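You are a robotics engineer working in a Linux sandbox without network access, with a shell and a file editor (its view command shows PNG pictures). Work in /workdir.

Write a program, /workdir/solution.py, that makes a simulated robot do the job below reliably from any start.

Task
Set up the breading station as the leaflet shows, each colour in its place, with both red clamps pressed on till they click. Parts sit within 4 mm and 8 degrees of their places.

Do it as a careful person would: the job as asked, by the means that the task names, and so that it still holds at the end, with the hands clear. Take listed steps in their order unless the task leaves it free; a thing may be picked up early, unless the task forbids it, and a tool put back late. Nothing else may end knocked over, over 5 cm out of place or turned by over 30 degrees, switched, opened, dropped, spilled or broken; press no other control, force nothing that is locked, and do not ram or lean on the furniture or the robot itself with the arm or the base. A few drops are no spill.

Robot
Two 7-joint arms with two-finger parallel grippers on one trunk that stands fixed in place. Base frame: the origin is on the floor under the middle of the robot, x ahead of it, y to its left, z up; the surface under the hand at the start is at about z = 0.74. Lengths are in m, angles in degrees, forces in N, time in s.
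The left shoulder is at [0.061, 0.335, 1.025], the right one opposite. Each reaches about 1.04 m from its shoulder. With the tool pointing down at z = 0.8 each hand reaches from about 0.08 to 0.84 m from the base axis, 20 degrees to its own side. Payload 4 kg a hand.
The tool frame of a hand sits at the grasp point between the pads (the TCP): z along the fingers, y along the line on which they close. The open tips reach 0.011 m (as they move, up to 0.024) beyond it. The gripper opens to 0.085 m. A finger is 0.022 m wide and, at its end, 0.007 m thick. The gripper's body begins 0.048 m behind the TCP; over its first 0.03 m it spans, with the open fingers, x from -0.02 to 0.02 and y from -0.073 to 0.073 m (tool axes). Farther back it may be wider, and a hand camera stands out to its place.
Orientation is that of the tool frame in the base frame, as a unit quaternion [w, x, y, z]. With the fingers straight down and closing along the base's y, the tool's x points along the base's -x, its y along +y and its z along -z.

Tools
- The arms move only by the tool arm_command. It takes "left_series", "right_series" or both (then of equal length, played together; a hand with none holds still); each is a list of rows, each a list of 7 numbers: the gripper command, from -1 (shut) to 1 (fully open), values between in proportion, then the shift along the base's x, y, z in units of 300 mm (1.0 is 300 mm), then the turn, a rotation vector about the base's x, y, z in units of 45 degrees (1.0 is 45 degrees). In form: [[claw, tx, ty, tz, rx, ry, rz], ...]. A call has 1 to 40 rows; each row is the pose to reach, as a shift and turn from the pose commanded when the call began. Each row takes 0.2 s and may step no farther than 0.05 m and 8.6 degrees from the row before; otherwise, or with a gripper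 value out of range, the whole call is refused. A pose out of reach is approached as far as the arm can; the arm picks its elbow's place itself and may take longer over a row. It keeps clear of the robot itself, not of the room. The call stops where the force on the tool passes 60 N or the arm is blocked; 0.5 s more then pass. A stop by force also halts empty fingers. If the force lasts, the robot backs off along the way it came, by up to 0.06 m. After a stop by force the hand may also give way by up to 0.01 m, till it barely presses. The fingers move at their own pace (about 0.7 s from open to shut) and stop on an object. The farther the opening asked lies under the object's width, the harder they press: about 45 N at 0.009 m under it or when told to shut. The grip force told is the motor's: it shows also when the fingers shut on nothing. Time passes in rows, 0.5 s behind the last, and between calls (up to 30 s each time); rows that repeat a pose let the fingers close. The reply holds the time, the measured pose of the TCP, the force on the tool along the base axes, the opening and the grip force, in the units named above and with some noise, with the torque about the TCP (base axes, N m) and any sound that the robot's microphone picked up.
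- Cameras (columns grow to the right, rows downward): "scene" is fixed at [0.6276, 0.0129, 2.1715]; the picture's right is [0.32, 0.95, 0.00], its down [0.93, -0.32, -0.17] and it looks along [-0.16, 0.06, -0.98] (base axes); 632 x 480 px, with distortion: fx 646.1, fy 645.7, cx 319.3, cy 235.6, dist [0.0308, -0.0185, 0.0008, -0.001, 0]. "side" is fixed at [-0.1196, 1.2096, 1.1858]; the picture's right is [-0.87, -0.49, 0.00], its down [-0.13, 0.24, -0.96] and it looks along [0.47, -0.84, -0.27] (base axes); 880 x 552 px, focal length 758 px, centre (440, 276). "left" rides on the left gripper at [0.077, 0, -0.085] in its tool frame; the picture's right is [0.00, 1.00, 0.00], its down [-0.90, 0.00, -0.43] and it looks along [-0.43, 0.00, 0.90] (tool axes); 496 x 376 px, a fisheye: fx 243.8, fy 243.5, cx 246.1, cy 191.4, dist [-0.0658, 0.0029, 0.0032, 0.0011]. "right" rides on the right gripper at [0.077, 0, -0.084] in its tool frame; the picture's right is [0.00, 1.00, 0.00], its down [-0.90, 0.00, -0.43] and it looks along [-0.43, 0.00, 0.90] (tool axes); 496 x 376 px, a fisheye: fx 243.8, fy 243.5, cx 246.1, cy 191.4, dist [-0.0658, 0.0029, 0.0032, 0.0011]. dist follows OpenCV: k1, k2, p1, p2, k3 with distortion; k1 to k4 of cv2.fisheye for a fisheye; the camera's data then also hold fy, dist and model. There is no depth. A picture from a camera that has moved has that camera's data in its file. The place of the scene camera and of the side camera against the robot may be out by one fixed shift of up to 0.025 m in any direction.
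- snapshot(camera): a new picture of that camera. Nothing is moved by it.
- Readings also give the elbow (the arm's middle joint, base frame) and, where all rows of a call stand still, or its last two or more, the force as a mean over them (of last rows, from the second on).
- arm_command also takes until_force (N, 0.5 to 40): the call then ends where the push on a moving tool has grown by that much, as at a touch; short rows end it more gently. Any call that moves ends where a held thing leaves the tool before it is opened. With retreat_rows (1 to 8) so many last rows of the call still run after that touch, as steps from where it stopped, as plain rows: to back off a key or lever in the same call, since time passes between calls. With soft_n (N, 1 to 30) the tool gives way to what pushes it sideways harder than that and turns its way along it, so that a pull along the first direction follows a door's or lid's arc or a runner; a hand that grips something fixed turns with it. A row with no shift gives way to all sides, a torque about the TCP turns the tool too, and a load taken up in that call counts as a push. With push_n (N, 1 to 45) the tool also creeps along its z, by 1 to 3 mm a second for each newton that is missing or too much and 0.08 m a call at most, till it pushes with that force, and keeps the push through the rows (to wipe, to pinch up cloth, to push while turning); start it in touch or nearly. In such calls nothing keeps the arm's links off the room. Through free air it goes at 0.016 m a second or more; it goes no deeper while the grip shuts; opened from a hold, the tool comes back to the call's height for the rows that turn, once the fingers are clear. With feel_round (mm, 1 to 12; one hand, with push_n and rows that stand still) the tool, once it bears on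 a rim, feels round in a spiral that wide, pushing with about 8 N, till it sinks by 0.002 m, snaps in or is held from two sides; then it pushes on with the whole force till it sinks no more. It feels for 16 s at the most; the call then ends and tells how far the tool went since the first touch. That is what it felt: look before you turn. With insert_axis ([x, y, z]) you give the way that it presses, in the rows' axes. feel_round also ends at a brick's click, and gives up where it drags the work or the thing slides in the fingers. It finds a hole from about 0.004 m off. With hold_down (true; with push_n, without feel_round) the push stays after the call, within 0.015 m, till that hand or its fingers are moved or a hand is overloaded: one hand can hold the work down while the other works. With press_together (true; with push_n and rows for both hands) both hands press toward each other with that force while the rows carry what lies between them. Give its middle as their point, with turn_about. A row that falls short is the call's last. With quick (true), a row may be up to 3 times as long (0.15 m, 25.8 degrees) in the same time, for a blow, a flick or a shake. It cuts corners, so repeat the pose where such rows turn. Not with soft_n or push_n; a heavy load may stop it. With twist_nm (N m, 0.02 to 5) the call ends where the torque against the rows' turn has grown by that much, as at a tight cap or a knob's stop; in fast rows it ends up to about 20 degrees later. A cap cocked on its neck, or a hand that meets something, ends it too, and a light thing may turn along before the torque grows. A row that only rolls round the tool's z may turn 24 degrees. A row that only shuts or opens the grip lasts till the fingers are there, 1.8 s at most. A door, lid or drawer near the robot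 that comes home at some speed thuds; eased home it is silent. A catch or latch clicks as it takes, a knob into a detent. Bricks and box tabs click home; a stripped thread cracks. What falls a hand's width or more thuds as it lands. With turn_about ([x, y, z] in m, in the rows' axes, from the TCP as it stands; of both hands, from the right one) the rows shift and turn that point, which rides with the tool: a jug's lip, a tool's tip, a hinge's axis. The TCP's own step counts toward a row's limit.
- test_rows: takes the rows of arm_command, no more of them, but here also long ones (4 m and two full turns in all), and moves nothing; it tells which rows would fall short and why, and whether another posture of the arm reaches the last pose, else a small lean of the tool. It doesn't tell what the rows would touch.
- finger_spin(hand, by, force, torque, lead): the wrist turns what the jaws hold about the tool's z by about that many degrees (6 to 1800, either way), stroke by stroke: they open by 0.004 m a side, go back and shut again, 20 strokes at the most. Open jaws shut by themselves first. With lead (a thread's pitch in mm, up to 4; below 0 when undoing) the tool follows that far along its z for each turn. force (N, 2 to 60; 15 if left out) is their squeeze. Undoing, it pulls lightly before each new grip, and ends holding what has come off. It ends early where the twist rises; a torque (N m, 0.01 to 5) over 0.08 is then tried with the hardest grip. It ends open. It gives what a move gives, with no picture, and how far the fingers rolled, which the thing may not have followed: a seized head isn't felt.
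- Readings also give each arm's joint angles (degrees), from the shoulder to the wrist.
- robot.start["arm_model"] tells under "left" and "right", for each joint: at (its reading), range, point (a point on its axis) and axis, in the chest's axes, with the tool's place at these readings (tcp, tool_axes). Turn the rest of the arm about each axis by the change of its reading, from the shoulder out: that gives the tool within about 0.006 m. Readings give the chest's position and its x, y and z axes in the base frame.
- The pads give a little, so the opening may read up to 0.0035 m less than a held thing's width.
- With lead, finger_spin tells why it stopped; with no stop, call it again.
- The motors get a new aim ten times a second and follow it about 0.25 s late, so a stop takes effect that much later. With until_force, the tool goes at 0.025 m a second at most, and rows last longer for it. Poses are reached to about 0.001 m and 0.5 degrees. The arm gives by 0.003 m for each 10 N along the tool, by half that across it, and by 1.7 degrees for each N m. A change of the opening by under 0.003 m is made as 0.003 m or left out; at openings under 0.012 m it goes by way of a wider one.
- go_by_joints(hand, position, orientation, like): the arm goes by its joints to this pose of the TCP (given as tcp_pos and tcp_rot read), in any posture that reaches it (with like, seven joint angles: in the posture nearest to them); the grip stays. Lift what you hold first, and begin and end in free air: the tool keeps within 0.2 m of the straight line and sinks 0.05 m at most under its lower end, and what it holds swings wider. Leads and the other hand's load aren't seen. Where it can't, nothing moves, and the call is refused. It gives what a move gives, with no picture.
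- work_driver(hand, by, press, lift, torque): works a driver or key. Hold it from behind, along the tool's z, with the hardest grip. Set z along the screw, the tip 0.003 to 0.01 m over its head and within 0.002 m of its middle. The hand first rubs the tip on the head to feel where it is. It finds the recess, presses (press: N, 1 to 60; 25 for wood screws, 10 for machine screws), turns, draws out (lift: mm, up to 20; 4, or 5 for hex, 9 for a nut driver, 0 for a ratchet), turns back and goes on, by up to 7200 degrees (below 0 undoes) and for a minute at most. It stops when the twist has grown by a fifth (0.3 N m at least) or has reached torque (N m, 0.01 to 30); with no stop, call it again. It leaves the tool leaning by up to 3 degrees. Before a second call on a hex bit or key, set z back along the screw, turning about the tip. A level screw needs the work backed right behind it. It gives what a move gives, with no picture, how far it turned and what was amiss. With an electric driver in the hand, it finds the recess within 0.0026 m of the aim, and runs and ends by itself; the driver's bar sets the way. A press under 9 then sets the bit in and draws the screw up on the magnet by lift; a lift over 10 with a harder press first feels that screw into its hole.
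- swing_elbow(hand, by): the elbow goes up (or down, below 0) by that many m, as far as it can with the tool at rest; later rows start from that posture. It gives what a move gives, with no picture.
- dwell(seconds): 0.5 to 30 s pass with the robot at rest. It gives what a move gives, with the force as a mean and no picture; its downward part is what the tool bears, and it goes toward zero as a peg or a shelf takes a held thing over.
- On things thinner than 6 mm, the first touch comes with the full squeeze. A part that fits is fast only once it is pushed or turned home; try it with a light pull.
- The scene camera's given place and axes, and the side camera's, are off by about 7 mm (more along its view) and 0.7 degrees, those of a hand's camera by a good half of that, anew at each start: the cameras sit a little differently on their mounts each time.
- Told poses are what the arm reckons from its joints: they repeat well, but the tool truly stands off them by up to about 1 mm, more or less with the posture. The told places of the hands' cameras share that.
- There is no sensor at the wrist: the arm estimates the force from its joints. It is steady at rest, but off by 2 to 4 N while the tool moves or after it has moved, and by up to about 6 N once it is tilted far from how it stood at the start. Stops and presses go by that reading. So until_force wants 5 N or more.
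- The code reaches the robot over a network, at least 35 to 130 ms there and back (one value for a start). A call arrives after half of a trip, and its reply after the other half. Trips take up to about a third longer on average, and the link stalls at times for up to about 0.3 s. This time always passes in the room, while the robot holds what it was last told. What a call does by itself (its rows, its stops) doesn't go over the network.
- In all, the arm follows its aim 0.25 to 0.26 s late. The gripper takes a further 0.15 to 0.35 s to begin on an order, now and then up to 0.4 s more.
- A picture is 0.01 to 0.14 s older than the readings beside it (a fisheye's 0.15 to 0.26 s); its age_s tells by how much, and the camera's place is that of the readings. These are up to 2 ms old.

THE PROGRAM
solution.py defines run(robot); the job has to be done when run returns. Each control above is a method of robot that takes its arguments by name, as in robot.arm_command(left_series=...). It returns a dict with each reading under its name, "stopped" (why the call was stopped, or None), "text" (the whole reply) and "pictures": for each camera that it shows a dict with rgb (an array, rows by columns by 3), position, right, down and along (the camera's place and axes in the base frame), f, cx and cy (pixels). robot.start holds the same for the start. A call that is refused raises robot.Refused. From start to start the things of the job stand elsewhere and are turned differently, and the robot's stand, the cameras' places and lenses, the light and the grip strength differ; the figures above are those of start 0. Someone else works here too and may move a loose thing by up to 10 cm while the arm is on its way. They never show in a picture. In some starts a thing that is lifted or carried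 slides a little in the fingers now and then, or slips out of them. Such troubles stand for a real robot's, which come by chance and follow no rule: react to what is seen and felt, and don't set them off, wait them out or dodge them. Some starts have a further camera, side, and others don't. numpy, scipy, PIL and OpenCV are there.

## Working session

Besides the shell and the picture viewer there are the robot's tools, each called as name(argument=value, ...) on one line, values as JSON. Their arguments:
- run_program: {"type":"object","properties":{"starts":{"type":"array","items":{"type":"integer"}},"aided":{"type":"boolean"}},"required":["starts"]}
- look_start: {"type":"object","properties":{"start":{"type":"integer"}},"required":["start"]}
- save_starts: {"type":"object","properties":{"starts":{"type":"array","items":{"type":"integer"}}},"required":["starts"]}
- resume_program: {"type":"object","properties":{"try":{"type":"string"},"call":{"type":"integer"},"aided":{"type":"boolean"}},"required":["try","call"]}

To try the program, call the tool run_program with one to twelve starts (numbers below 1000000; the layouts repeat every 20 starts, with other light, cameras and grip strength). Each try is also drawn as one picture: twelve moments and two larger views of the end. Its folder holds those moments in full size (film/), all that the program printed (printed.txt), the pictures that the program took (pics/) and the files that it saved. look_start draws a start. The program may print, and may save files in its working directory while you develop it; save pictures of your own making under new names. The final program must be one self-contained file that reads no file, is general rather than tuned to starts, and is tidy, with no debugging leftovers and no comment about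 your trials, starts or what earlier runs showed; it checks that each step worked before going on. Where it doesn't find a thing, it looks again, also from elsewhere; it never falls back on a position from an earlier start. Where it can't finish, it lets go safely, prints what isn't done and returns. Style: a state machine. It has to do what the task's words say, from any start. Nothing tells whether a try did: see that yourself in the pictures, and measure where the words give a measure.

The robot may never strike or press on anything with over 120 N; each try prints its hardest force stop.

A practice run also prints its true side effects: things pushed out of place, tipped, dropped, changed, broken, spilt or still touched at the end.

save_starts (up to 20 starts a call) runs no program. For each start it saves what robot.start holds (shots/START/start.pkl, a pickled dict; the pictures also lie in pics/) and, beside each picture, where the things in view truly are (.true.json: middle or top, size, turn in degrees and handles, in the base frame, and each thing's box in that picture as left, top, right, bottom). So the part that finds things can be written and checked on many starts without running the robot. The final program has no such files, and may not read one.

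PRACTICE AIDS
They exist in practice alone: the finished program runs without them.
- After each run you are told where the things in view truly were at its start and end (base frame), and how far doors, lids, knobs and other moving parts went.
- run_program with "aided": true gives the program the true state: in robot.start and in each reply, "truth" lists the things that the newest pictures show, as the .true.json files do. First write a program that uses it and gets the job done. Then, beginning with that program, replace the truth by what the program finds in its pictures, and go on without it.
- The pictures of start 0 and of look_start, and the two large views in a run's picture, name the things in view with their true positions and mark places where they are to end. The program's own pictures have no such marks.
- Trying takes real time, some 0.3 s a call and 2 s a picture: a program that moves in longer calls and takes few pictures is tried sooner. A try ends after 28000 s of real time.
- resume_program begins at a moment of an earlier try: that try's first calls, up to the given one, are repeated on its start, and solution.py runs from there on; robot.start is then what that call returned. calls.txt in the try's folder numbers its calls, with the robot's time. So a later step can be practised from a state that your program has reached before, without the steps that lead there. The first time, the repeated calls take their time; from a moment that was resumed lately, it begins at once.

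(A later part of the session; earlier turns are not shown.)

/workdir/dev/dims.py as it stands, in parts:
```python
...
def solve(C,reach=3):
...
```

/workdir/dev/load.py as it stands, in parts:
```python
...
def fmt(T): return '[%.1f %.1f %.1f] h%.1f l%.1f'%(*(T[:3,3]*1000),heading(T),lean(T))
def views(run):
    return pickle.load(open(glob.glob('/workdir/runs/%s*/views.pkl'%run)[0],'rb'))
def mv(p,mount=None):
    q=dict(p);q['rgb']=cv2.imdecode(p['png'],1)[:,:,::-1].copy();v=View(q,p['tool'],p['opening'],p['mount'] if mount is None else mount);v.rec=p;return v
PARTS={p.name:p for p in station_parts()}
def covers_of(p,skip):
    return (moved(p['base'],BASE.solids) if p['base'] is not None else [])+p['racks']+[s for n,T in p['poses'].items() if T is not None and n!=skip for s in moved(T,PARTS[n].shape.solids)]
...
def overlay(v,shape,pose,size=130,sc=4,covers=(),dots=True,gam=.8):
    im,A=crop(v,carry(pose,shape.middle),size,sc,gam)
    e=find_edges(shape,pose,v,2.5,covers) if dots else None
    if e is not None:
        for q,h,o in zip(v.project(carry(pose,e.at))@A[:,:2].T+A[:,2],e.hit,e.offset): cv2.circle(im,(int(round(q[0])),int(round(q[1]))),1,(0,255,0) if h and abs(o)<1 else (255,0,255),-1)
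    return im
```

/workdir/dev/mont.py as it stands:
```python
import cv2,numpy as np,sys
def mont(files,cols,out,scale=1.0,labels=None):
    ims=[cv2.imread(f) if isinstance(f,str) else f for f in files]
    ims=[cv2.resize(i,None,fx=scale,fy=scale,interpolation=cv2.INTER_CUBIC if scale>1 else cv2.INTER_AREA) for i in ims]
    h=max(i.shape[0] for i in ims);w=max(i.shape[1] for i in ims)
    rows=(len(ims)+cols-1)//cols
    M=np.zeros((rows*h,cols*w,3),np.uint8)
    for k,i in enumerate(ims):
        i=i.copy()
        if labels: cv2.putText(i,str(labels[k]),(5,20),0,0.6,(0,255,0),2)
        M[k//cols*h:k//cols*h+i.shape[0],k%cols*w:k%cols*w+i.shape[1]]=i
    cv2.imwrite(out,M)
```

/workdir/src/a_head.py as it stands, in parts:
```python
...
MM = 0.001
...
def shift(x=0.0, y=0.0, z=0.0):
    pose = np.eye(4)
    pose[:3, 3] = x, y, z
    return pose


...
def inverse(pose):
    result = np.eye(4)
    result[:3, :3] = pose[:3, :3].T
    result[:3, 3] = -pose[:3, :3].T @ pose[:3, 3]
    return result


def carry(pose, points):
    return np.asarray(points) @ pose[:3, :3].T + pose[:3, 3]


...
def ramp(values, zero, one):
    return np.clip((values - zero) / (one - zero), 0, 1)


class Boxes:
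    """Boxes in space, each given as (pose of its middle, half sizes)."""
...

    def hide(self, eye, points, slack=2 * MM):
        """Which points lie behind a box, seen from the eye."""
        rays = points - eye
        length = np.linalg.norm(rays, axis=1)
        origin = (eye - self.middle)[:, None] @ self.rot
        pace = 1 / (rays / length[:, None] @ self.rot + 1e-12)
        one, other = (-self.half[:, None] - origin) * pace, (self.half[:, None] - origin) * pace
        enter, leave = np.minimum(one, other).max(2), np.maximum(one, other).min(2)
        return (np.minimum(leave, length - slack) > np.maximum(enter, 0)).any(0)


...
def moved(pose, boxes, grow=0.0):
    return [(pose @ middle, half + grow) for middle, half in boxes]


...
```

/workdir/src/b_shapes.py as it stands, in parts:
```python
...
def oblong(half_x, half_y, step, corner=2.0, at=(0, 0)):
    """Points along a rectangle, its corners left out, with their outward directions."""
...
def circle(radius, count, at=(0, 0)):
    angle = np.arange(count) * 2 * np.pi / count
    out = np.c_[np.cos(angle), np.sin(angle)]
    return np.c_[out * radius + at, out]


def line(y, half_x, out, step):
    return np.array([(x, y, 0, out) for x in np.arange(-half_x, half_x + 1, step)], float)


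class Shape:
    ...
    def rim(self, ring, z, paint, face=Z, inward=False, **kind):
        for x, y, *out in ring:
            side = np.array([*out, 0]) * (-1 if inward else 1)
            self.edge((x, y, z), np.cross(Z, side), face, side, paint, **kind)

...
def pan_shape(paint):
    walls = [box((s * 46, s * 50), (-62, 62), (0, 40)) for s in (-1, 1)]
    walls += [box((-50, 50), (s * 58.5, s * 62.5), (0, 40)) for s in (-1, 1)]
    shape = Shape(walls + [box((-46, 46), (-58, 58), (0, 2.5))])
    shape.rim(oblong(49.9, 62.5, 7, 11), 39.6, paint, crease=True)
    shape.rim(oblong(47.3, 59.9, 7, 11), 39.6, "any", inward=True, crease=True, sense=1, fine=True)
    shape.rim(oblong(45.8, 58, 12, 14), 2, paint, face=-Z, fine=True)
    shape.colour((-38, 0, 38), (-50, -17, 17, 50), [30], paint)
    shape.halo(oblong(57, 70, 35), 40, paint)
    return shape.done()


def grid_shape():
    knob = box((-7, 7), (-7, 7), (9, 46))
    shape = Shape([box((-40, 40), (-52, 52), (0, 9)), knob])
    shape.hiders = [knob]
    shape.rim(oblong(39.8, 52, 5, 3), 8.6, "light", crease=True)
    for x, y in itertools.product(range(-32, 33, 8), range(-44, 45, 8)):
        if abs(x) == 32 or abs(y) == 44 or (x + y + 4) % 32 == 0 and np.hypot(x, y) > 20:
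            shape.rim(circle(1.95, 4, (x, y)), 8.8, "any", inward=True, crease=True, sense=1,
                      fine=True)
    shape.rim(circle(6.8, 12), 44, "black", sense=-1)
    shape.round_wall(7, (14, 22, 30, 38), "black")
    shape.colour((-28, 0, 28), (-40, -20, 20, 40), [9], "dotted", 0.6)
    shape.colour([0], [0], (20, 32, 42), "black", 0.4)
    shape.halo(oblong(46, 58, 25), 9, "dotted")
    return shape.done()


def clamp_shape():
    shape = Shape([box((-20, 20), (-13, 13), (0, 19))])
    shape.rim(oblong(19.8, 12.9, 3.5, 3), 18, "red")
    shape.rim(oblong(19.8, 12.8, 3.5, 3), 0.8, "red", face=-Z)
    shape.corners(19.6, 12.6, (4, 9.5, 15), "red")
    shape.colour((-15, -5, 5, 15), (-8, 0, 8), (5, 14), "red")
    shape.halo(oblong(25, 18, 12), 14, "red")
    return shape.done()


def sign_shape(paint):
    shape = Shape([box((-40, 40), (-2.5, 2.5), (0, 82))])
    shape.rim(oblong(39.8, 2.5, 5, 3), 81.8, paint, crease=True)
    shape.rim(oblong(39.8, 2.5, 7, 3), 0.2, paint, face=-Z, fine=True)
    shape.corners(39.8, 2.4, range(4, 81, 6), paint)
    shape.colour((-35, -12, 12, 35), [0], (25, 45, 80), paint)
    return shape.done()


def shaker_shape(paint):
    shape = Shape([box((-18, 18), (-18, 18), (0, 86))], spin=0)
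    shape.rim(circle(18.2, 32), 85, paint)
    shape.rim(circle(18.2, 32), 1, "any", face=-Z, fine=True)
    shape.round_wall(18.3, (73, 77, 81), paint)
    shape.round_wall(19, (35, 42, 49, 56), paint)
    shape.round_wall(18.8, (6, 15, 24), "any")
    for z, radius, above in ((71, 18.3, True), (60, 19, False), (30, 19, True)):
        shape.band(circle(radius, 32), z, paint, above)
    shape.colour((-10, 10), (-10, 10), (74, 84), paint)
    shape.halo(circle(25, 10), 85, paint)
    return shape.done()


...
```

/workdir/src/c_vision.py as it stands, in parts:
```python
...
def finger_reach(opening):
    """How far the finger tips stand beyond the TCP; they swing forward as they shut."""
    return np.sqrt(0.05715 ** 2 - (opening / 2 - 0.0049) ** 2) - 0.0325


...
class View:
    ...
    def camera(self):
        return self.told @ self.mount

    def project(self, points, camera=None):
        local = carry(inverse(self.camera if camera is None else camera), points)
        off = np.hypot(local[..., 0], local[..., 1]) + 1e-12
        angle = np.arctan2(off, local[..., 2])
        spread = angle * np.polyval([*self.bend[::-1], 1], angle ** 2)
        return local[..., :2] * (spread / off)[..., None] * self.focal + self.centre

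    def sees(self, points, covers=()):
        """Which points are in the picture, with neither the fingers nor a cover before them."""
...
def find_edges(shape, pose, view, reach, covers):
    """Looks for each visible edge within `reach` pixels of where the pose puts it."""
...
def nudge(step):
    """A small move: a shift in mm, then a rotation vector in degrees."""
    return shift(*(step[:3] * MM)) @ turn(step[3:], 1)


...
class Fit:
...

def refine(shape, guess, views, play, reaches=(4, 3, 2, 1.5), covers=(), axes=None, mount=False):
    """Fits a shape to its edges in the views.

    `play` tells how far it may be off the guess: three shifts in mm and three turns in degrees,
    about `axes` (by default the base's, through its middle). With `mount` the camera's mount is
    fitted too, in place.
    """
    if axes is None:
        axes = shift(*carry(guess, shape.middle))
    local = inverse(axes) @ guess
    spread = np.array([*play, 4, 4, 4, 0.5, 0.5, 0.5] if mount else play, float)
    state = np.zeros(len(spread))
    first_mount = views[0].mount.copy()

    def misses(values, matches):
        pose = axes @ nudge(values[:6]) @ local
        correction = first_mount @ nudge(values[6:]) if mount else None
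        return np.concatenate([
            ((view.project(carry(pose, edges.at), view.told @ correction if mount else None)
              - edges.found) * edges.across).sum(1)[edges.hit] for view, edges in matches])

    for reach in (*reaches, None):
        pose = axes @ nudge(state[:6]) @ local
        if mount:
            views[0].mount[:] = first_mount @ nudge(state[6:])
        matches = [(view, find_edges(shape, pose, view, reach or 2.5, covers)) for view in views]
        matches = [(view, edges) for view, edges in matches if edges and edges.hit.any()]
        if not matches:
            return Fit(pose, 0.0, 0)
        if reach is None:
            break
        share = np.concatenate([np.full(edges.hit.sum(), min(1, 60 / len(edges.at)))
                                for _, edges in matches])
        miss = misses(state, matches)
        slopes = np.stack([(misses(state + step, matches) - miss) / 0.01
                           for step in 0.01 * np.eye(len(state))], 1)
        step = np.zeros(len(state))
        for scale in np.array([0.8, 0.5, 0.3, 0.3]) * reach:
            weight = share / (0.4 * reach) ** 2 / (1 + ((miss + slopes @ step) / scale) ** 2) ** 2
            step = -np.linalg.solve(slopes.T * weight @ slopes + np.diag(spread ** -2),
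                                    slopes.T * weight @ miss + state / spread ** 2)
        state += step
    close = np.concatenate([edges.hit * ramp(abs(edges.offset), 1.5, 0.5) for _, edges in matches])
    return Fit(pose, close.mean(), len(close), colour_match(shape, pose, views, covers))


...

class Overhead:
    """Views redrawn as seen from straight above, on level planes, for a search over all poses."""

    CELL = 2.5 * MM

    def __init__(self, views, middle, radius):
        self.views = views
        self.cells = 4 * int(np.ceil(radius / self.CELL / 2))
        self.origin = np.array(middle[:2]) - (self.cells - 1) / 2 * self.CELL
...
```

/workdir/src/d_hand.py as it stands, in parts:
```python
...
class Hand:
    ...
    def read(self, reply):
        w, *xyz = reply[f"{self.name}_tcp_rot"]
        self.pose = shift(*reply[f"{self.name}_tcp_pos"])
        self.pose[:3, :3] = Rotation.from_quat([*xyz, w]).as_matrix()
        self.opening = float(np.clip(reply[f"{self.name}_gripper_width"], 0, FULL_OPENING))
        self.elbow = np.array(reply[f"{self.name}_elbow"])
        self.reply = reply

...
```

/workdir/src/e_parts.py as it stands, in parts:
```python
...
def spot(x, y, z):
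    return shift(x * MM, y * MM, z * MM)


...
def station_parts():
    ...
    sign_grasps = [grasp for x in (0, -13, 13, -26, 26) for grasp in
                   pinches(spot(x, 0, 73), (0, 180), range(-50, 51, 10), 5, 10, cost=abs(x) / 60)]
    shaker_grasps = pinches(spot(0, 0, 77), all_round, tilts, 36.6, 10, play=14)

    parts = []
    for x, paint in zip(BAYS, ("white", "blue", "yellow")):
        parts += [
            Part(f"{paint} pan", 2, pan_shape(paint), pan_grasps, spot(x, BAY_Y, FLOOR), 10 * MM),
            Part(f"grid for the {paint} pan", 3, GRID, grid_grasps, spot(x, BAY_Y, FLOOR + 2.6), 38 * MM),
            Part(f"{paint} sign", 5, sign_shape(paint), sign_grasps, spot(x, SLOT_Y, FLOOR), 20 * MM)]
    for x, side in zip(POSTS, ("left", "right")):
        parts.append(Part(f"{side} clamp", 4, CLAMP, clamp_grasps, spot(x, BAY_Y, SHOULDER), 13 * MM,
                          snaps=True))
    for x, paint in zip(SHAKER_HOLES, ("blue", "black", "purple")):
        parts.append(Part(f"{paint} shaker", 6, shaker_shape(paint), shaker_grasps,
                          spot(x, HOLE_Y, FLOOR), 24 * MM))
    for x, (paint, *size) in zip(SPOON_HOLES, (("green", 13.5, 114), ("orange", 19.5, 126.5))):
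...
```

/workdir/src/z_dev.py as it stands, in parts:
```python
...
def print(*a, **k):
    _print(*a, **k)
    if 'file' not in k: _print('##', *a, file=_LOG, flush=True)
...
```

View /workdir/view/a.png

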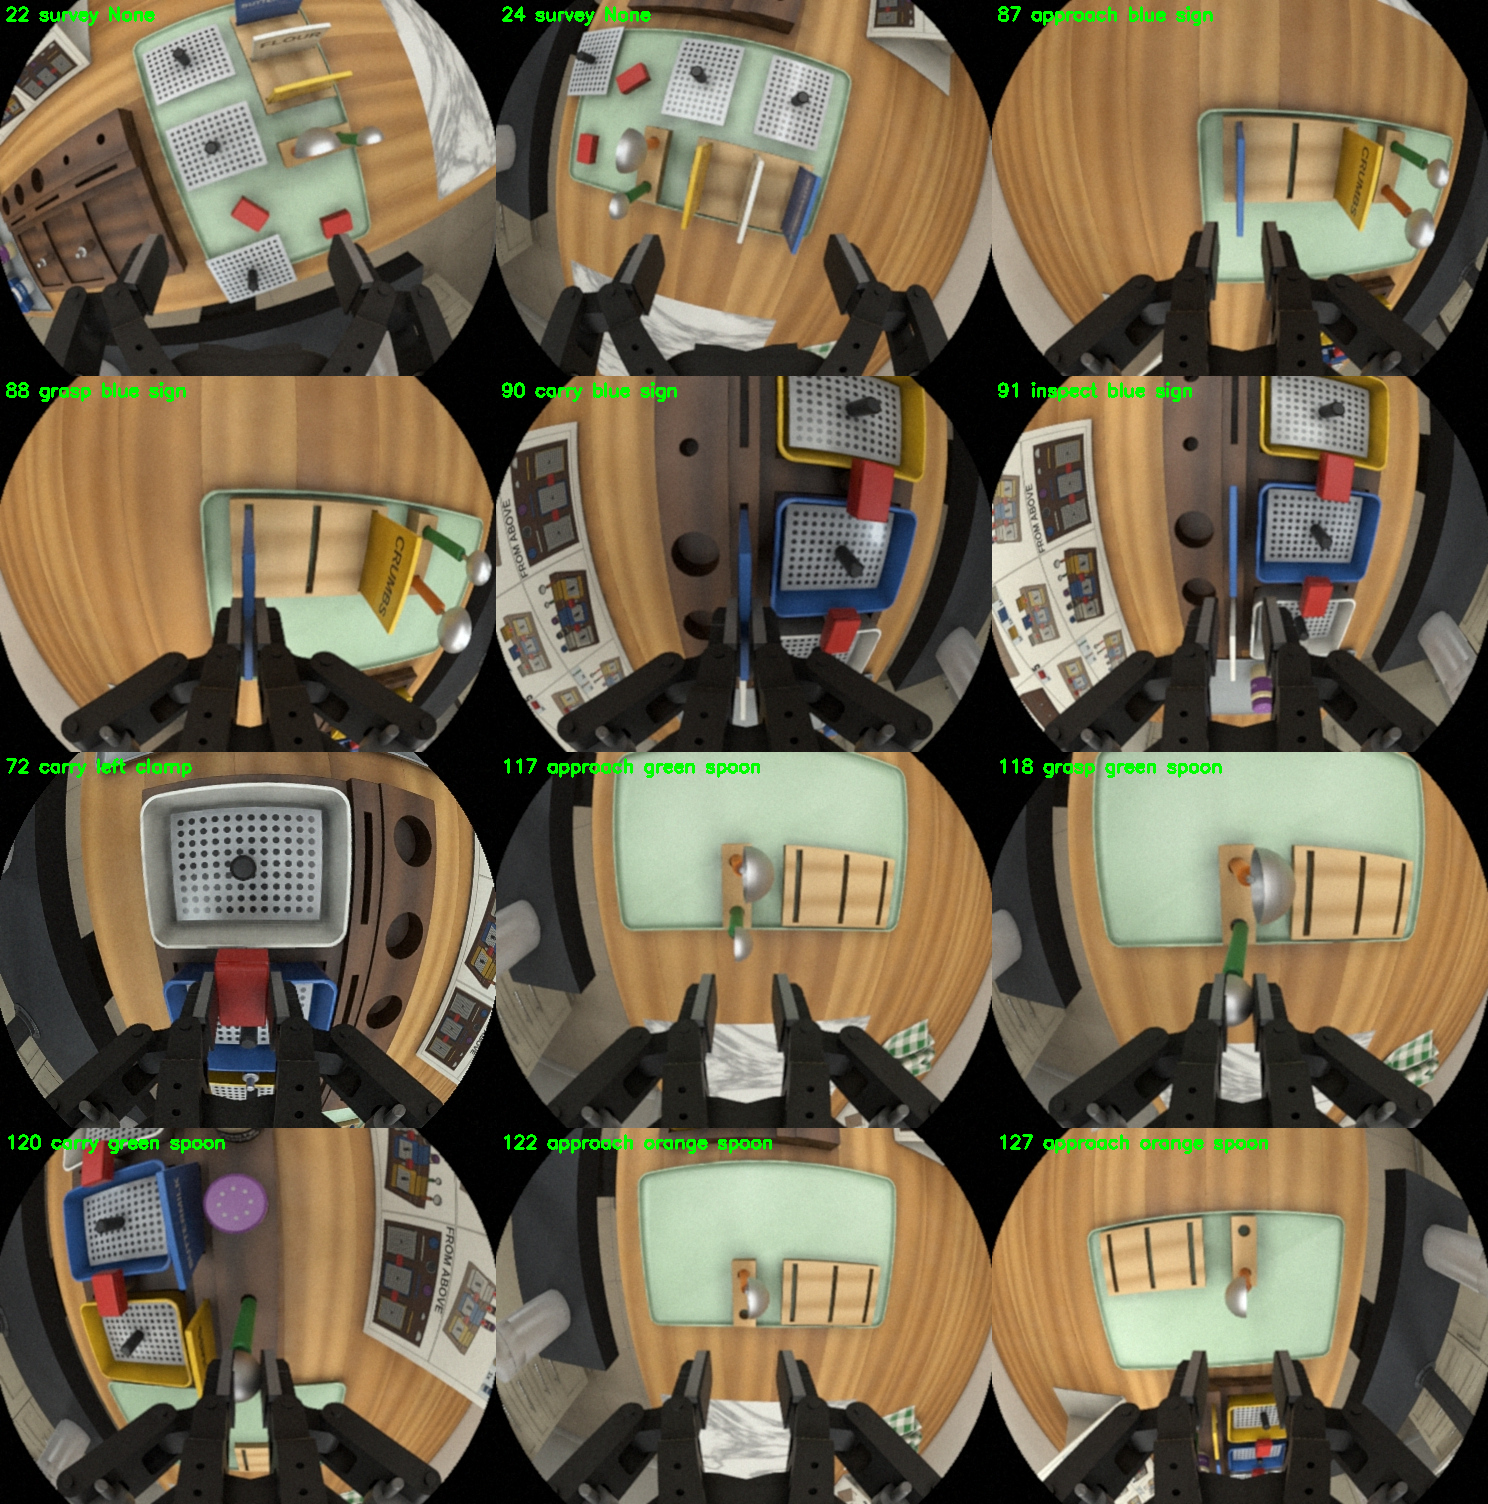

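```bash
cd /workdir; python - <<'P'
import re
def sub(f,a,b,n=1):
    s=open(f).read(); assert a in s,(f,a); open(f,'w').write(s.replace(a,b) if n==0 else s.replace(a,b,n))
f='src/b_shapes.py'
sub(f,'(-58, 58), (0, 2.5))','(-58, 58), (0, 4))')
sub(f,'oblong(49.9, 62.5, 7, 11), 39.6','oblong(50, 62.6, 7, 11), 39.8')
sub(f,'oblong(47.3, 59.9, 7, 11), 39.6','oblong(47.3, 59.9, 7, 11), 39.8')
sub(f,'oblong(45.8, 58, 12, 14), 2,','oblong(46.6, 59.5, 12, 14), 6,')
sub(f,'(-52, 52), (0, 9)), knob','(-52, 52), (0, 9.5)), knob')
sub(f,'oblong(39.8, 52, 5, 3), 8.6','oblong(39.6, 51.8, 5, 3), 9.5')
sub(f,'(x, y)), 8.8,','(x, y)), 9.7,')
sub(f,'circle(6.8, 12), 44,','circle(6.5, 12), 45,')
sub(f,'oblong(19.8, 12.9, 3.5, 3), 18,','oblong(19.6, 12.9, 3.5, 3), 18.7,')
sub(f,'oblong(19.8, 12.8, 3.5, 3), 0.8,','oblong(19.4, 12.4, 3.5, 3), 0.2,')
sub(f,'''    shape.rim(oblong(39.8, 2.5, 5, 3), 81.8, paint, crease=True)
    shape.rim(oblong(39.8, 2.5, 7, 3), 0.2, paint, face=-Z, fine=True)
''','''    ends = np.array([(s * 39.8, y, s, 0) for s in (-1, 1) for y in np.linspace(-1, 1, 6)])
    shape.rim(np.r_[line(-2.4, 36, -1, 6), line(2.4, 36, 1, 6), ends], 81.8, paint, crease=True)
    shape.rim(np.r_[line(-2.4, 36, -1, 9), line(2.4, 36, 1, 9), ends], 0.2, paint, face=-Z)
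''')
sub(f,'circle(18.2, 32), 85, paint','circle(18.2, 32), 85.2, paint')
sub(f,'circle(18.2, 32), 1, "any"','circle(18.5, 32), 0.8, "any"')
sub(f,'((71, 18.3, True), (60, 19, False), (30, 19, True))','((71.5, 18.2, True), (60, 19, False), (30.4, 19, True))')
sub('src/e_parts.py','FLOOR + 2.6), 38 * MM','FLOOR + 4), 36 * MM')
f='src/a_head.py'
sub(f,'''    def hide(self, eye, points, slack=2 * MM):
        """Which points lie behind a box, seen from the eye."""
        rays = points - eye
        length = np.linalg.norm(rays, axis=1)
        origin = (eye - self.middle)[:, None] @ self.rot
        pace = 1 / (rays / length[:, None] @ self.rot + 1e-12)
        one, other = (-self.half[:, None] - origin) * pace, (self.half[:, None] - origin) * pace
        enter, leave = np.minimum(one, other).max(2), np.maximum(one, other).min(2)
        return (np.minimum(leave, length - slack) > np.maximum(enter, 0)).any(0)
''','''    def hide(self, eye, points, slack=2 * MM, wholly=False):
        """Which points lie in or behind a box, seen from the eye; or only those wholly behind."""
        rays = points - eye
        length = np.linalg.norm(rays, axis=1)
        origin = (eye - self.middle)[:, None] @ self.rot
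        pace = 1 / (rays / length[:, None] @ self.rot + 1e-12)
        one, other = (-self.half[:, None] - origin) * pace, (self.half[:, None] - origin) * pace
        enter, leave = np.minimum(one, other).max(2), np.maximum(one, other).min(2)
        return ((leave > np.maximum(enter, 0)) & ((leave if wholly else enter) < length - slack)).any(0)
''')
f='src/c_vision.py'
s=open(f).read()
i=s.index('def refine(');j=s.index('class Overhead:')
s=s[:i]+'''def refine(shape, guess, views, play, reaches=(4, 3, 2, 1.5), covers=(), axes=None,
           start=(0,) * 6, mount=False):
    """Fits a shape to its edges in the views.

    `play` tells how far it may be off the guess: three shifts in mm and three turns in degrees,
    about `axes` (by default the base's, through its middle). The fit begins at `start`, in the
    same terms. A common bias of the edges is fitted along, and with `mount` the camera's mount.
    """
    if axes is None:
        axes = shift(*carry(guess, shape.middle))
    local = inverse(axes) @ guess
    spread = np.array([*play, 0.3] + [4, 4, 4, 0.5, 0.5, 0.5] * mount)
    state = np.r_[start, np.zeros(len(spread) - 6)]
    first_mount = views[0].mount.copy()

    def misses(values, matches):
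        pose = axes @ nudge(values[:6]) @ local
        correction = first_mount @ nudge(values[7:]) if mount else None
        return values[6] + np.concatenate([
            ((view.project(carry(pose, edges.at), view.told @ correction if mount else None)
              - edges.found) * edges.across).sum(1)[edges.hit] for view, edges in matches])

    for reach in (*reaches, None):
        pose = axes @ nudge(state[:6]) @ local
        if mount:
            views[0].mount[:] = first_mount @ nudge(state[7:])
        matches = [(view, find_edges(shape, pose, view, reach or 2.5, covers)) for view in views]
        matches = [(view, edges) for view, edges in matches if edges]
        if not any(edges.hit.any() for _, edges in matches):
            return Fit(pose, 0.0, 0)
        if reach is None:
            break
        share = np.concatenate([np.full(edges.hit.sum(), min(1, 60 / len(edges.at)))
                                for _, edges in matches])
        miss = misses(state, matches)
        slopes = np.stack([(misses(state + step, matches) - miss) / 0.01
                           for step in 0.01 * np.eye(len(state))], 1)
        step = np.zeros(len(state))
        for scale in np.array([0.8, 0.5, 0.3, 0.3]) * reach:
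            weight = share / (0.4 * reach) ** 2 / (1 + ((miss + slopes @ step) / scale) ** 2) ** 2
            step = -np.linalg.solve(slopes.T * weight @ slopes + np.diag(spread ** -2),
                                    slopes.T * weight @ miss + state / spread ** 2)
        state += step
    close = np.concatenate([edges.hit * ramp(abs(edges.offset - state[6]), 1.5, 0.5)
                            for _, edges in matches])
    return Fit(pose, close.mean(), len(close), colour_match(shape, pose, views, covers))


def colour_match(shape, pose, views, covers):
    """How well the spots that show have their paints, from 0 to 1."""
    spots = [spot for spot in shape.spots if spot[2] > 0]
    points = carry(pose, [at for at, _, _ in spots])
    body = Boxes(moved(pose, shape.solids))
    total, count = 0.025, 0.05
    for view in views:
        pixels = np.round(view.project(points)).astype(int)
        shown = view.sees(points, covers) & ~body.hide(view.camera[:3, 3], points, wholly=True)
        for (_, paint, weight), (u, v) in itertools.compress(zip(spots, pixels), shown):
            total, count = total + weight * view.paints[paint][v, u], count + weight
    return total / count


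'''+s[j:]
open(f,'w').write(s)
P
cd dev; cat > t8.py <<'P'
from load import *
V=views('005')
# in-hand fits, anchored
def rel(H,H0,op):
    pads=shift(z=finger_reach(op)-.01);e=inverse(pads)@H@inverse(H0)@pads
    return 'sh %s tn %s'%((e[:3,3]*1000).round(1),Rotation.from_matrix(e[:3,:3]).as_rotvec(degrees=True).round(1))
for n,P in PARTS.items():
    g=[i for i,p in enumerate(V) if p['part']==n and p['state']=='grasp' and p['hold'] is not None]
    if not g: continue
    g=g[-1];H0=V[g]['hold'];print(n,fmt(V[g]['poses'][n]))
    for i in range(g,g+3):
        p=V[i];v=mv(p);pads=p['tool']@shift(z=finger_reach(p['opening'])-.01);cov=covers_of(p,n)
        a=refine(P.shape,p['tool']@H0,[v],(.7,.7,.7,1.5,1.5,1.5),(3,2,1.5),cov,axes=pads)
        b=refine(P.shape,p['tool']@H0,[v],(4,1,4,3,6,4),(5,4,3,2,1.5),cov,axes=pads)
        print('  ',i,'tight %.2f n%d c%.2f'%(a.support,a.count,a.colour),rel(inverse(p['tool'])@a.pose,H0,p['opening']),'| loose %.2f'%b.support,rel(inverse(p['tool'])@b.pose,H0,p['opening']))
P
python t8.py
```

```text
white pan [456.1 494.5 744.1] h0.2 l0.3
   27 tight 0.94 n87 c0.75 sh [-0.  -0.1 -0.1] tn [ 0.1 -0.   0.2] | loose 0.93 sh [ 0.1 -0.  -0.5] tn [0.3 0.  0.2]
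   28 tight 0.94 n89 c0.94 sh [-0.6  0.3 -0.1] tn [ 0.3 -0.2  0.3] | loose 0.95 sh [-0.7  0.3  0.1] tn [ 0.2 -0.2  0.2]
   29 tight 0.94 n90 c0.97 sh [-0.7  0.4 -0. ] tn [ 0.4 -0.1  0.3] | loose 0.94 sh [-0.8  0.4  0.4] tn [ 0.2 -0.1  0.2]
blue pan [342.0 493.4 744.3] h0.2 l0.5
   33 tight 0.68 n89 c0.97 sh [ 0.2 -0.6 -0.2] tn [ 0.6 -0.1  0.1] | loose 0.75 sh [-0.1 -0.4 -1.8] tn [1.4 0.6 0.2]
   34 tight 0.87 n88 c0.97 sh [-0.5 -0.6  0. ] tn [ 0.7 -0.2  0.2] | loose 0.85 sh [-0.7 -0.6  0.5] tn [ 0.5 -0.1  0.1]
   35 tight 0.81 n89 c0.97 sh [-0.2 -0.6 -0.1] tn [ 0.5 -0.3  0.2] | loose 0.83 sh [-0.1 -0.7 -0.7] tn [ 0.8 -0.3  0.3]
yellow pan [521.1 474.7 742.5] h0.2 l1.9
   46 tight 0.79 n85 c0.85 sh [ 0.  -0.2 -0.1] tn [-0.2  1.  -0.4] | loose 0.74 sh [-0.3 -0.1  0.6] tn [-0.1  0.5 -0.5]
   47 tight 0.91 n86 c0.48 sh [ 0.4  0.5 -0.1] tn [-0.5  1.5 -0.1] | loose 0.91 sh [ 0.5  0.5 -1.6] tn [ 0.3  1.4 -0.1]
   48 tight 0.91 n85 c0.50 sh [ 0.5  0.3 -0.1] tn [-0.4  1.5 -0.1] | loose 0.93 sh [ 0.8  0.2 -3. ] tn [1.2 1.4 0. ]
grid for the white pan [299.0 -166.2 747.0] h4.1 l0.1
   52 tight 0.95 n198 c0.86 sh [ 0.1 -0.3  0.6] tn [ 0.  -0.1 -0.1] | loose 0.95 sh [ 0.1 -0.3  0.7] tn [ 0.  -0.2 -0.1]
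   53 tight 0.99 n199 c0.91 sh [0.7 0.1 0.3] tn [-0.1  0.1 -0.1] | loose 0.99 sh [0.7 0.2 0.3] tn [-0.1 -0.  -0. ]
   54 tight 0.93 n198 c0.92 sh [ 0.6 -0.1  0.5] tn [-0.   0.1  0.1] | loose 0.94 sh [ 0.7 -0.1  0.5] tn [-0.  -0.   0.1]
grid for the blue pan [584.7 -178.4 744.6] h0.0 l0.2
   58 tight 0.94 n196 c0.86 sh [ 0.1 -0.1  0.6] tn [-0.2 -0.1  0. ] | loose 0.94 sh [ 0.1 -0.1  0.7] tn [-0.2 -0.1  0. ]
   59 tight 0.93 n194 c0.83 sh [-0.7  0.7  0.5] tn [-0.2 -0.1  0.1] | loose 0.93 sh [-0.9  0.8  0.6] tn [-0.1  0.   0.1]
   60 tight 0.92 n194 c0.82 sh [-0.7  0.7  0.2] tn [-0.2 -0.  -0.1] | loose 0.91 sh [-0.9  0.7  0.3] tn [-0.1  0.2 -0.1]
grid for the yellow pan [470.8 -178.2 744.2] h-0.1 l0.4
   64 tight 0.99 n205 c0.80 sh [-0.  -1.  -0.1] tn [-0.1  0.2  0.2] | loose 0.99 sh [-0.  -1.  -0.1] tn [-0.2  0.2  0.2]
   65 tight 0.96 n206 c0.85 sh [0.3 0.2 0.1] tn [-0.1  0.4  0.2] | loose 0.96 sh [0.4 0.2 0.1] tn [-0.2  0.3  0.2]
   66 tight 0.94 n206 c0.86 sh [ 0.4 -0.  -0.2] tn [-0.1  0.5  0.2] | loose 0.94 sh [ 0.4 -0.1 -0.4] tn [-0.1  0.5  0.2]
left clamp [379.4 -189.7 745.4] h37.5 l1.3
   70 tight 0.95 n25 c0.95 sh [-0.1 -0.2  0. ] tn [-0.8  0.1 -0.1] | loose 0.92 sh [-0.1 -0.1 -0.2] tn [-1.   1.  -0.3]
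   71 tight 0.90 n25 c0.98 sh [0.2 0.1 0.2] tn [-0.3  0.4  0.2] | loose 0.81 sh [0.1 0.5 1.1] tn [-2.2 -2.1 -1.2]
   72 tight 0.53 n33 c0.98 sh [0.7 0.3 0.1] tn [ 0.1  0.  -0.5] | loose 0.85 sh [ 1.9 -0.2 -0.1] tn [-1.8 -3.2  0.9]
right clamp [327.4 -292.2 744.5] h89.9 l0.2
   76 tight 0.85 n35 c0.98 sh [-0.1 -0.1  0.1] tn [ 0.2 -0.   0.1] | loose 0.83 sh [-0.9 -0.3  1. ] tn [0.2 0.5 0.1]
   77 tight 0.88 n35 c0.98 sh [-0.1 -0.   0.2] tn [0.1 0.  0.2] | loose 0.90 sh [-0.5 -0.   0.6] tn [0.3 0.5 0.3]
   78 tight 0.90 n35 c0.98 sh [0.1 0.2 0.1] tn [-0.1  0.   0. ] | loose 0.91 sh [-0.3  0.3  0.6] tn [-0.2 -0.1  0. ]
white sign [556.6 -289.8 743.5] h90.1 l1.2
   82 tight 0.87 n60 c0.49 sh [ 0.4 -0.9 -1.2] tn [0.  0.7 0.2] | loose 0.91 sh [ 0.9 -0.8 -2.1] tn [-0.3  0.6  0.1]
   83 tight 0.95 n55 c0.79 sh [ 0.6 -0.4 -1.2] tn [0.2 0.8 0. ] | loose 0.96 sh [ 1.  -0.4 -1.9] tn [ 0.1  0.7 -0. ]
   84 tight 0.88 n56 c0.78 sh [ 0.2 -0.6 -0.4] tn [0.2 1.3 0. ] | loose 0.99 sh [ 0.9 -0.6 -2.4] tn [0.2 0.7 0. ]
blue sign [610.9 -291.2 743.4] h89.8 l0.4
   88 tight 0.83 n54 c0.82 sh [ 0.1 -0.4 -0.4] tn [-0.1  0.5 -0.8] | loose 0.73 sh [-0.  -0.  -0.2] tn [-1.1  0.6 -1.6]
   89 tight 0.94 n59 c0.88 sh [ 0.4 -0.9 -0.5] tn [0.  0.4 0.1] | loose 0.91 sh [ 0.8 -0.9 -1. ] tn [0.2 0.5 0.2]
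   90 tight 0.87 n54 c0.92 sh [ 0.2 -0.4 -0.7] tn [ 0.6  0.3 -0.4] | loose 0.88 sh [ 0.6 -0.8 -1.5] tn [0.7 0.4 0.3]
yellow sign [500.9 -292.2 744.1] h90.2 l0.2
   94 tight 0.96 n60 c0.82 sh [ 0.7 -0.7 -0.5] tn [ 0.2 -0.7 -0. ] | loose 0.94 sh [ 1.1 -0.7 -1. ] tn [ 0.3 -0.8 -0.1]
   95 tight 0.94 n60 c0.78 sh [ 0.5 -1.  -0.6] tn [-0.1 -0.5  0.1] | loose 0.92 sh [ 0.8 -0.9 -1.2] tn [-0.1 -0.6  0.1]
   96 tight 0.96 n54 c0.81 sh [ 0.4 -0.4 -0.3] tn [ 0.2 -0.6  0. ] | loose 0.93 sh [ 0.6 -0.4 -0.7] tn [ 0.2 -0.7  0. ]
blue shaker [360.6 384.5 743.5] h-4.2 l0.7
   100 tight 0.84 n76 c0.98 sh [ 0.3  0.5 -0.3] tn [ 0.7 -0.5 -0.1] | loose 0.85 sh [ 0.7  0.6 -1.2] tn [ 0.9 -0.7  0.2]
   101 tight 0.94 n78 c0.98 sh [ 0.4 -0.  -0.5] tn [ 0.8 -0.6  0. ] | loose 0.95 sh [ 0.7 -0.  -1.1] tn [ 0.9 -0.7  0.5]
   102 tight 0.92 n75 c0.98 sh [ 0.6 -0.3 -0.3] tn [ 0.7 -0.4 -0. ] | loose 0.95 sh [ 1.1 -0.3 -1. ] tn [ 0.8 -0.6  0.2]
black shaker [570.6 378.9 744.0] h0.6 l0.5
   106 tight 0.94 n68 c0.55 sh [ 0.3 -0.5  0. ] tn [-0.2 -0.5  0.1] | loose 0.93 sh [ 0.4 -0.6 -0.1] tn [-0.3 -0.5  0.6]
   107 tight 0.94 n68 c0.98 sh [0.1 0.1 0.2] tn [-0.4 -0.4 -0.1] | loose 0.93 sh [0.1 0.1 0.3] tn [-0.4 -0.4 -0.3]
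   108 tight 0.88 n70 c0.98 sh [ 0.2 -0.   0.1] tn [-0.4 -0.4  0. ] | loose 0.89 sh [ 0.2 -0.   0.2] tn [-0.4 -0.4  0.1]
purple shaker [456.8 379.4 744.5] h-1.0 l0.6
   112 tight 0.91 n70 c0.76 sh [-0.   0.6  0.3] tn [ 0.7 -0.4  0. ] | loose 0.91 sh [-0.1  0.6  0.4] tn [ 0.7 -0.4  0.1]
   113 tight 0.85 n72 c0.98 sh [ 0.3 -0.   0.1] tn [ 0.7 -0.3  0. ] | loose 0.85 sh [ 0.3  0.  -0.1] tn [ 0.7 -0.3  0.1]
   114 tight 0.82 n70 c0.98 sh [ 0.3 -0.5 -0. ] tn [ 0.6 -0.3  0. ] | loose 0.82 sh [ 0.4 -0.5 -0.2] tn [ 0.6 -0.3  0.2]
green spoon [437.3 -318.5 744.2] h-90.1 l0.8
   118 tight 0.45 n53 c0.97 sh [ 0.7 -0.4  0.4] tn [-0.4 -0.3 -0.7] | loose 0.93 sh [-0.3  0.1  2.8] tn [-3.1 -1.1 -2.2]
   119 tight 0.34 n61 c0.97 sh [ 0.1 -0.4 -0. ] tn [ 0.2  0.  -0.6] | loose 0.92 sh [0.2 0.2 2.1] tn [-3.4 -0.3 -1.8]
   120 tight 0.70 n61 c0.94 sh [0.5 0.  0.4] tn [-2.7 -0.4 -1. ] | loose 0.92 sh [-0.1 -0.2  2.5] tn [-3.3 -0.3 -1.9]
```

```bash
cd /workdir/dev; cat > t9.py <<'P'
from load import *
V=views('005');ims=[]
for n,g in (('left clamp',70),('right clamp',76)):
    P=PARTS[n];H0=V[g]['hold']
    for i in range(g,g+3):
        p=V[i];v=mv(p);pads=p['tool']@shift(z=finger_reach(p['opening'])-.01);cov=covers_of(p,n)
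        a=refine(P.shape,p['tool']@H0,[v],(.7,.7,.7,1.5,1.5,1.5),(3,2,1.5),cov,axes=pads)
        ims.append(overlay(v,P.shape,a.pose,120,4,cov))
mont(ims,3,'../view/a.png')
P
python t9.py
```

```text
(no output)
```

View /workdir/view/a.png

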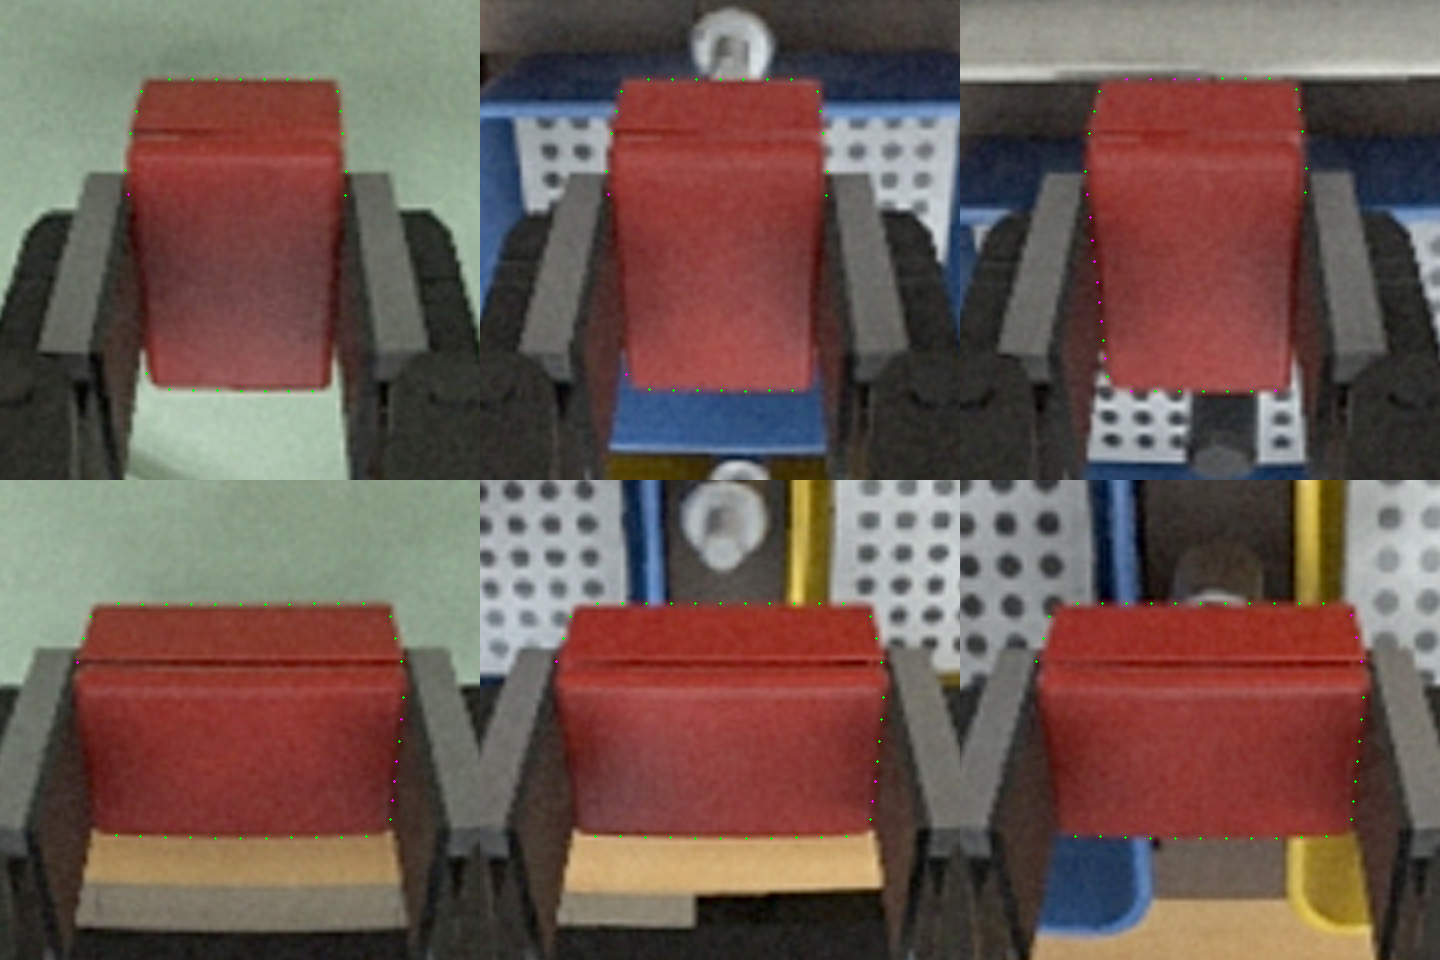

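```bash
cd /workdir; grep -n -A14 "== insert left clamp\|== insert blue sign\|== insert green" runs/005_start0/log.txt | cut -c1-520 | head -70; python - <<'P'
import pickle
d=pickle.load(open('shots/0/start.pkl','rb'));print(d.keys())
P
```

```text
341:== insert left clamp real 519
342-   205 t377 l 2 rows  -> [0.4141, 0.1638, 0.8467] F[-1.2, 0.6, -0.4] w26.0 j[53, 33, 36, 109, -18, 50, -96]  left joints allow a turn about the tool's z of: [350.0, -120.0]
343-   206 t379 l 9 rows {'until_force': 8} -> [0.4143, 0.1649, 0.8349] F[-1.3, 2.6, 2.3] w26.0 j[52, 34, 35, 110, -20, 47, -95] STOPPED stopped in row 7 (left hand): the force on the tool changed by as much as was asked; the commanded pose now lies on the row's line, as far along as the tool got left joints allow a turn about the tool's z of: [350.0, -120.0] | stopped in row 7 (left hand): the force on the tool changed by as much as was asked; the commanded pose now lies on the row's line, as far along as the tool
344-   207 t388 l 3 rows {'push_n': 40, 'feel_round': 4, 'insert_axis': [0, 0, -1]} -> [0.4138, 0.167, 0.8321] F[-0.7, 1.0, -0.5] w26.0 j[48, 32, 32, 114, -23, 42, -89] STOPPED stopped in row 3 (left hand): it sank and bears again, or is held from two sides; the commanded pose is now the measured one left joints allow a turn about the tool's z of: [350.0, -130.0] | the left tool went since the first touch: [-0.0003, 0.0023, -0.0022] | heard: snap | stopped in row 3 (left hand): it sank and bears again, or is held f
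345-== release left clamp real 554
346-   208 t391 l 6 rows  -> [0.4137, 0.167, 0.8321] F[-1.1, 0.5, -0.2] w40.4 j[48, 32, 32, 114, -23, 42, -89]  left joints allow a turn about the tool's z of: [350.0, -130.0]
347-   209 t392 l 3 rows  -> [0.4148, 0.1663, 0.8518] F[-1.8, -0.4, -1.4] w40.4 j[49, 30, 33, 113, -21, 45, -90]  left joints allow a turn about the tool's z of: [350.0, -130.0]
348-   210 t393 l 4 rows  -> [0.4155, 0.166, 0.9019] F[0.0, 1.5, -0.6] w40.4 j[51, 25, 36, 109, -16, 53, -94]  left joints allow a turn about the tool's z of: [360.0, -130.0]
349-== inspect left clamp real 558
350-   211 view 73
351-   base [449.3 103.7 739.9] h-91.4 l0.1 sup 0.99 n 208 col 0.44 merit 0.66
352-   track left clamp [413.8 166.7 800.6] h86.9 l0.2 sup 0.82 n 42 col 1.00 merit 0.82
353-## left clamp: 0.7 mm and 1.7 degrees from its place
354-== choose left clamp real 559
355-   plan right clamp left cost 1.09 grasp [-0.0 -0.0 28.6] h90 l0 goal [62.0 -37.0 60.0] h180.0 l0.0
--
456:== insert blue sign real 782
457-   266 t505 r 2 rows  -> [0.4979, 0.1015, 0.8759] F[1.5, -0.4, -1.3] w4.8 j[35, 49, -16, 65, 10, 65, -141]  right joints allow a turn about the tool's z of: [60.0, -340.0]
458-   267 t507 r 12 rows {'until_force': 8} -> [0.4974, 0.1019, 0.8645] F[0.9, 2.6, 2.0] w4.8 j[35, 49, -16, 66, 10, 63, -141] STOPPED stopped in row 8 (right hand): the force on the tool changed by as much as was asked; the commanded pose now lies on the row's line, as far along as the tool got right joints allow a turn about the tool's z of: [70.0, -350.0] | stopped in row 8 (right hand): the force on the tool changed by as much as was asked; the commanded pose now lies on the row's line, as far along as the too
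459-   268 t524 r 3 rows {'push_n': 8, 'feel_round': 4, 'insert_axis': [0, 0, -1]} -> [0.496, 0.1023, 0.8628] F[1.9, -5.0, 9.3] w4.8 j[37, 49, -14, 67, 9, 62, -140]  right joints allow a turn about the tool's z of: [70.0, -340.0] | the right tool went since the first touch: [-0.0015, 0.0004, -0.0018]
460-== release blue sign real 852
461-   269 t527 r 6 rows  -> [0.496, 0.1023, 0.8628] F[1.4, 2.5, -0.9] w22.8 j[37, 49, -14, 67, 8, 62, -140]  right joints allow a turn about the tool's z of: [70.0, -340.0]
462-   270 t528 r 3 rows  -> [0.4921, 0.1053, 0.8767] F[-0.3, 0.5, -0.5] w22.8 j[37, 48, -14, 66, 8, 64, -140]  right joints allow a turn about the tool's z of: [60.0, -340.0]
463-   271 t529 r 4 rows  -> [0.4923, 0.1013, 0.9263] F[-0.1, 3.1, -0.4] w22.8 j[37, 45, -14, 62, 7, 70, -139]  right joints allow a turn about the tool's z of: [60.0, -340.0]
464-== inspect blue sign real 861
465-   272 view 91
466-   base [450.2 104.3 740.0] h-91.4 l0.1 sup 0.76 n 163 col 0.47 merit 0.52
467-   track blue sign [498.5 99.6 761.2] h88.7 l1.1 sup 0.97 n 54 col 1.00 merit 0.97
468-## blue sign: 3.7 mm and 1.0 degrees from its place
469-== choose blue sign real 862
470-   plan yellow sign right cost 0.44 grasp [-15.5 0.0 87.4] h0 l10 goal [124.0 48.0 20.0] h180.0 l0.0
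--
646:== insert green spoon real 1164
647-   366 t690 r 2 rows  -> [0.5413, 0.0184, 0.8994] F[1.3, -0.3, -0.1] w14.4 j[25, 50, -22, 60, 15, 76, 42]  right joints allow a turn about the tool's z of: [250.0, -150.0]
648-   367 t691 r 13 rows {'until_force': 8} -> [0.5416, 0.0183, 0.8939] F[0.4, 3.3, -0.1] w14.4 j[25, 50, -23, 60, 15, 76, 43] STOPPED stopped in row 6 (right hand): the force on the tool changed by as much as was asked; the commanded pose now lies on the row's line, as far along as the tool got right joints allow a turn about the tool's z of: [250.0, -150.0] | stopped in row 6 (right hand): the force on the tool changed by as much as was asked; the commanded pose now lies on the row's line, as far along as the to
649-   368 t710 r 3 rows {'push_n': 8, 'feel_round': 4, 'insert_axis': [0, 0, -1]} -> [0.5422, 0.0181, 0.8722] F[0.7, -1.4, 7.4] w13.6 j[25, 51, -22, 62, 15, 72, 42]  right joints allow a turn about the tool's z of: [250.0, -150.0] | the right tool went since the first touch: [0.0005, 0.0003, 0.0006]
650-== release green spoon real 1241
651-   369 t713 r 6 rows  -> [0.5422, 0.0181, 0.8722] F[-0.1, 1.8, 0.2] w29.2 j[25, 51, -22, 62, 15, 72, 42]  right joints allow a turn about the tool's z of: [250.0, -150.0]
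652-   370 t714 r 3 rows  -> [0.5398, 0.0208, 0.887] F[0.7, 0.6, -0.4] w29.2 j[25, 51, -22, 61, 15, 74, 42]  right joints allow a turn about the tool's z of: [250.0, -150.0]
653-   371 t715 r 4 rows  -> [0.5443, 0.0203, 0.937] F[-0.3, 1.6, -1.4] w29.2 j[25, 49, -22, 55, 14, 82, 43]  right joints allow a turn about the tool's z of: [240.0, -150.0]
654-== inspect green spoon real 1253
655-   372 view 121
656-   base [450.5 104.1 740.0] h-91.3 l0.1 sup 0.68 n 103 col 0.40 merit 0.43
657-   track green spoon [534.8 18.4 759.1] h-93.8 l1.5 sup 0.85 n 54 col 0.86 merit 0.79
658-## green spoon: 1.9 mm and 2.9 degrees from its place
659-== choose green spoon real 1253
660-   plan orange spoon right cost 0.06 grasp [-0.0 9.8 112.7] h0 l0 goal [155.0 87.0 20.0] h0.0 l0.0
dict_keys(['stopped', 'text', 't', 'left_tcp_pos', 'left_tcp_rot', 'left_contact_force', 'left_moment', 'left_gripper_width', 'left_grasp_force', 'left_joint angles', 'left_elbow', 'right_tcp_pos', 'right_tcp_rot', 'right_contact_force', 'right_moment', 'right_gripper_width', 'right_grasp_force', 'right_joint angles', 'right_elbow', 'chest position', 'chest axes', 'pictures', 'arm_model'])
```

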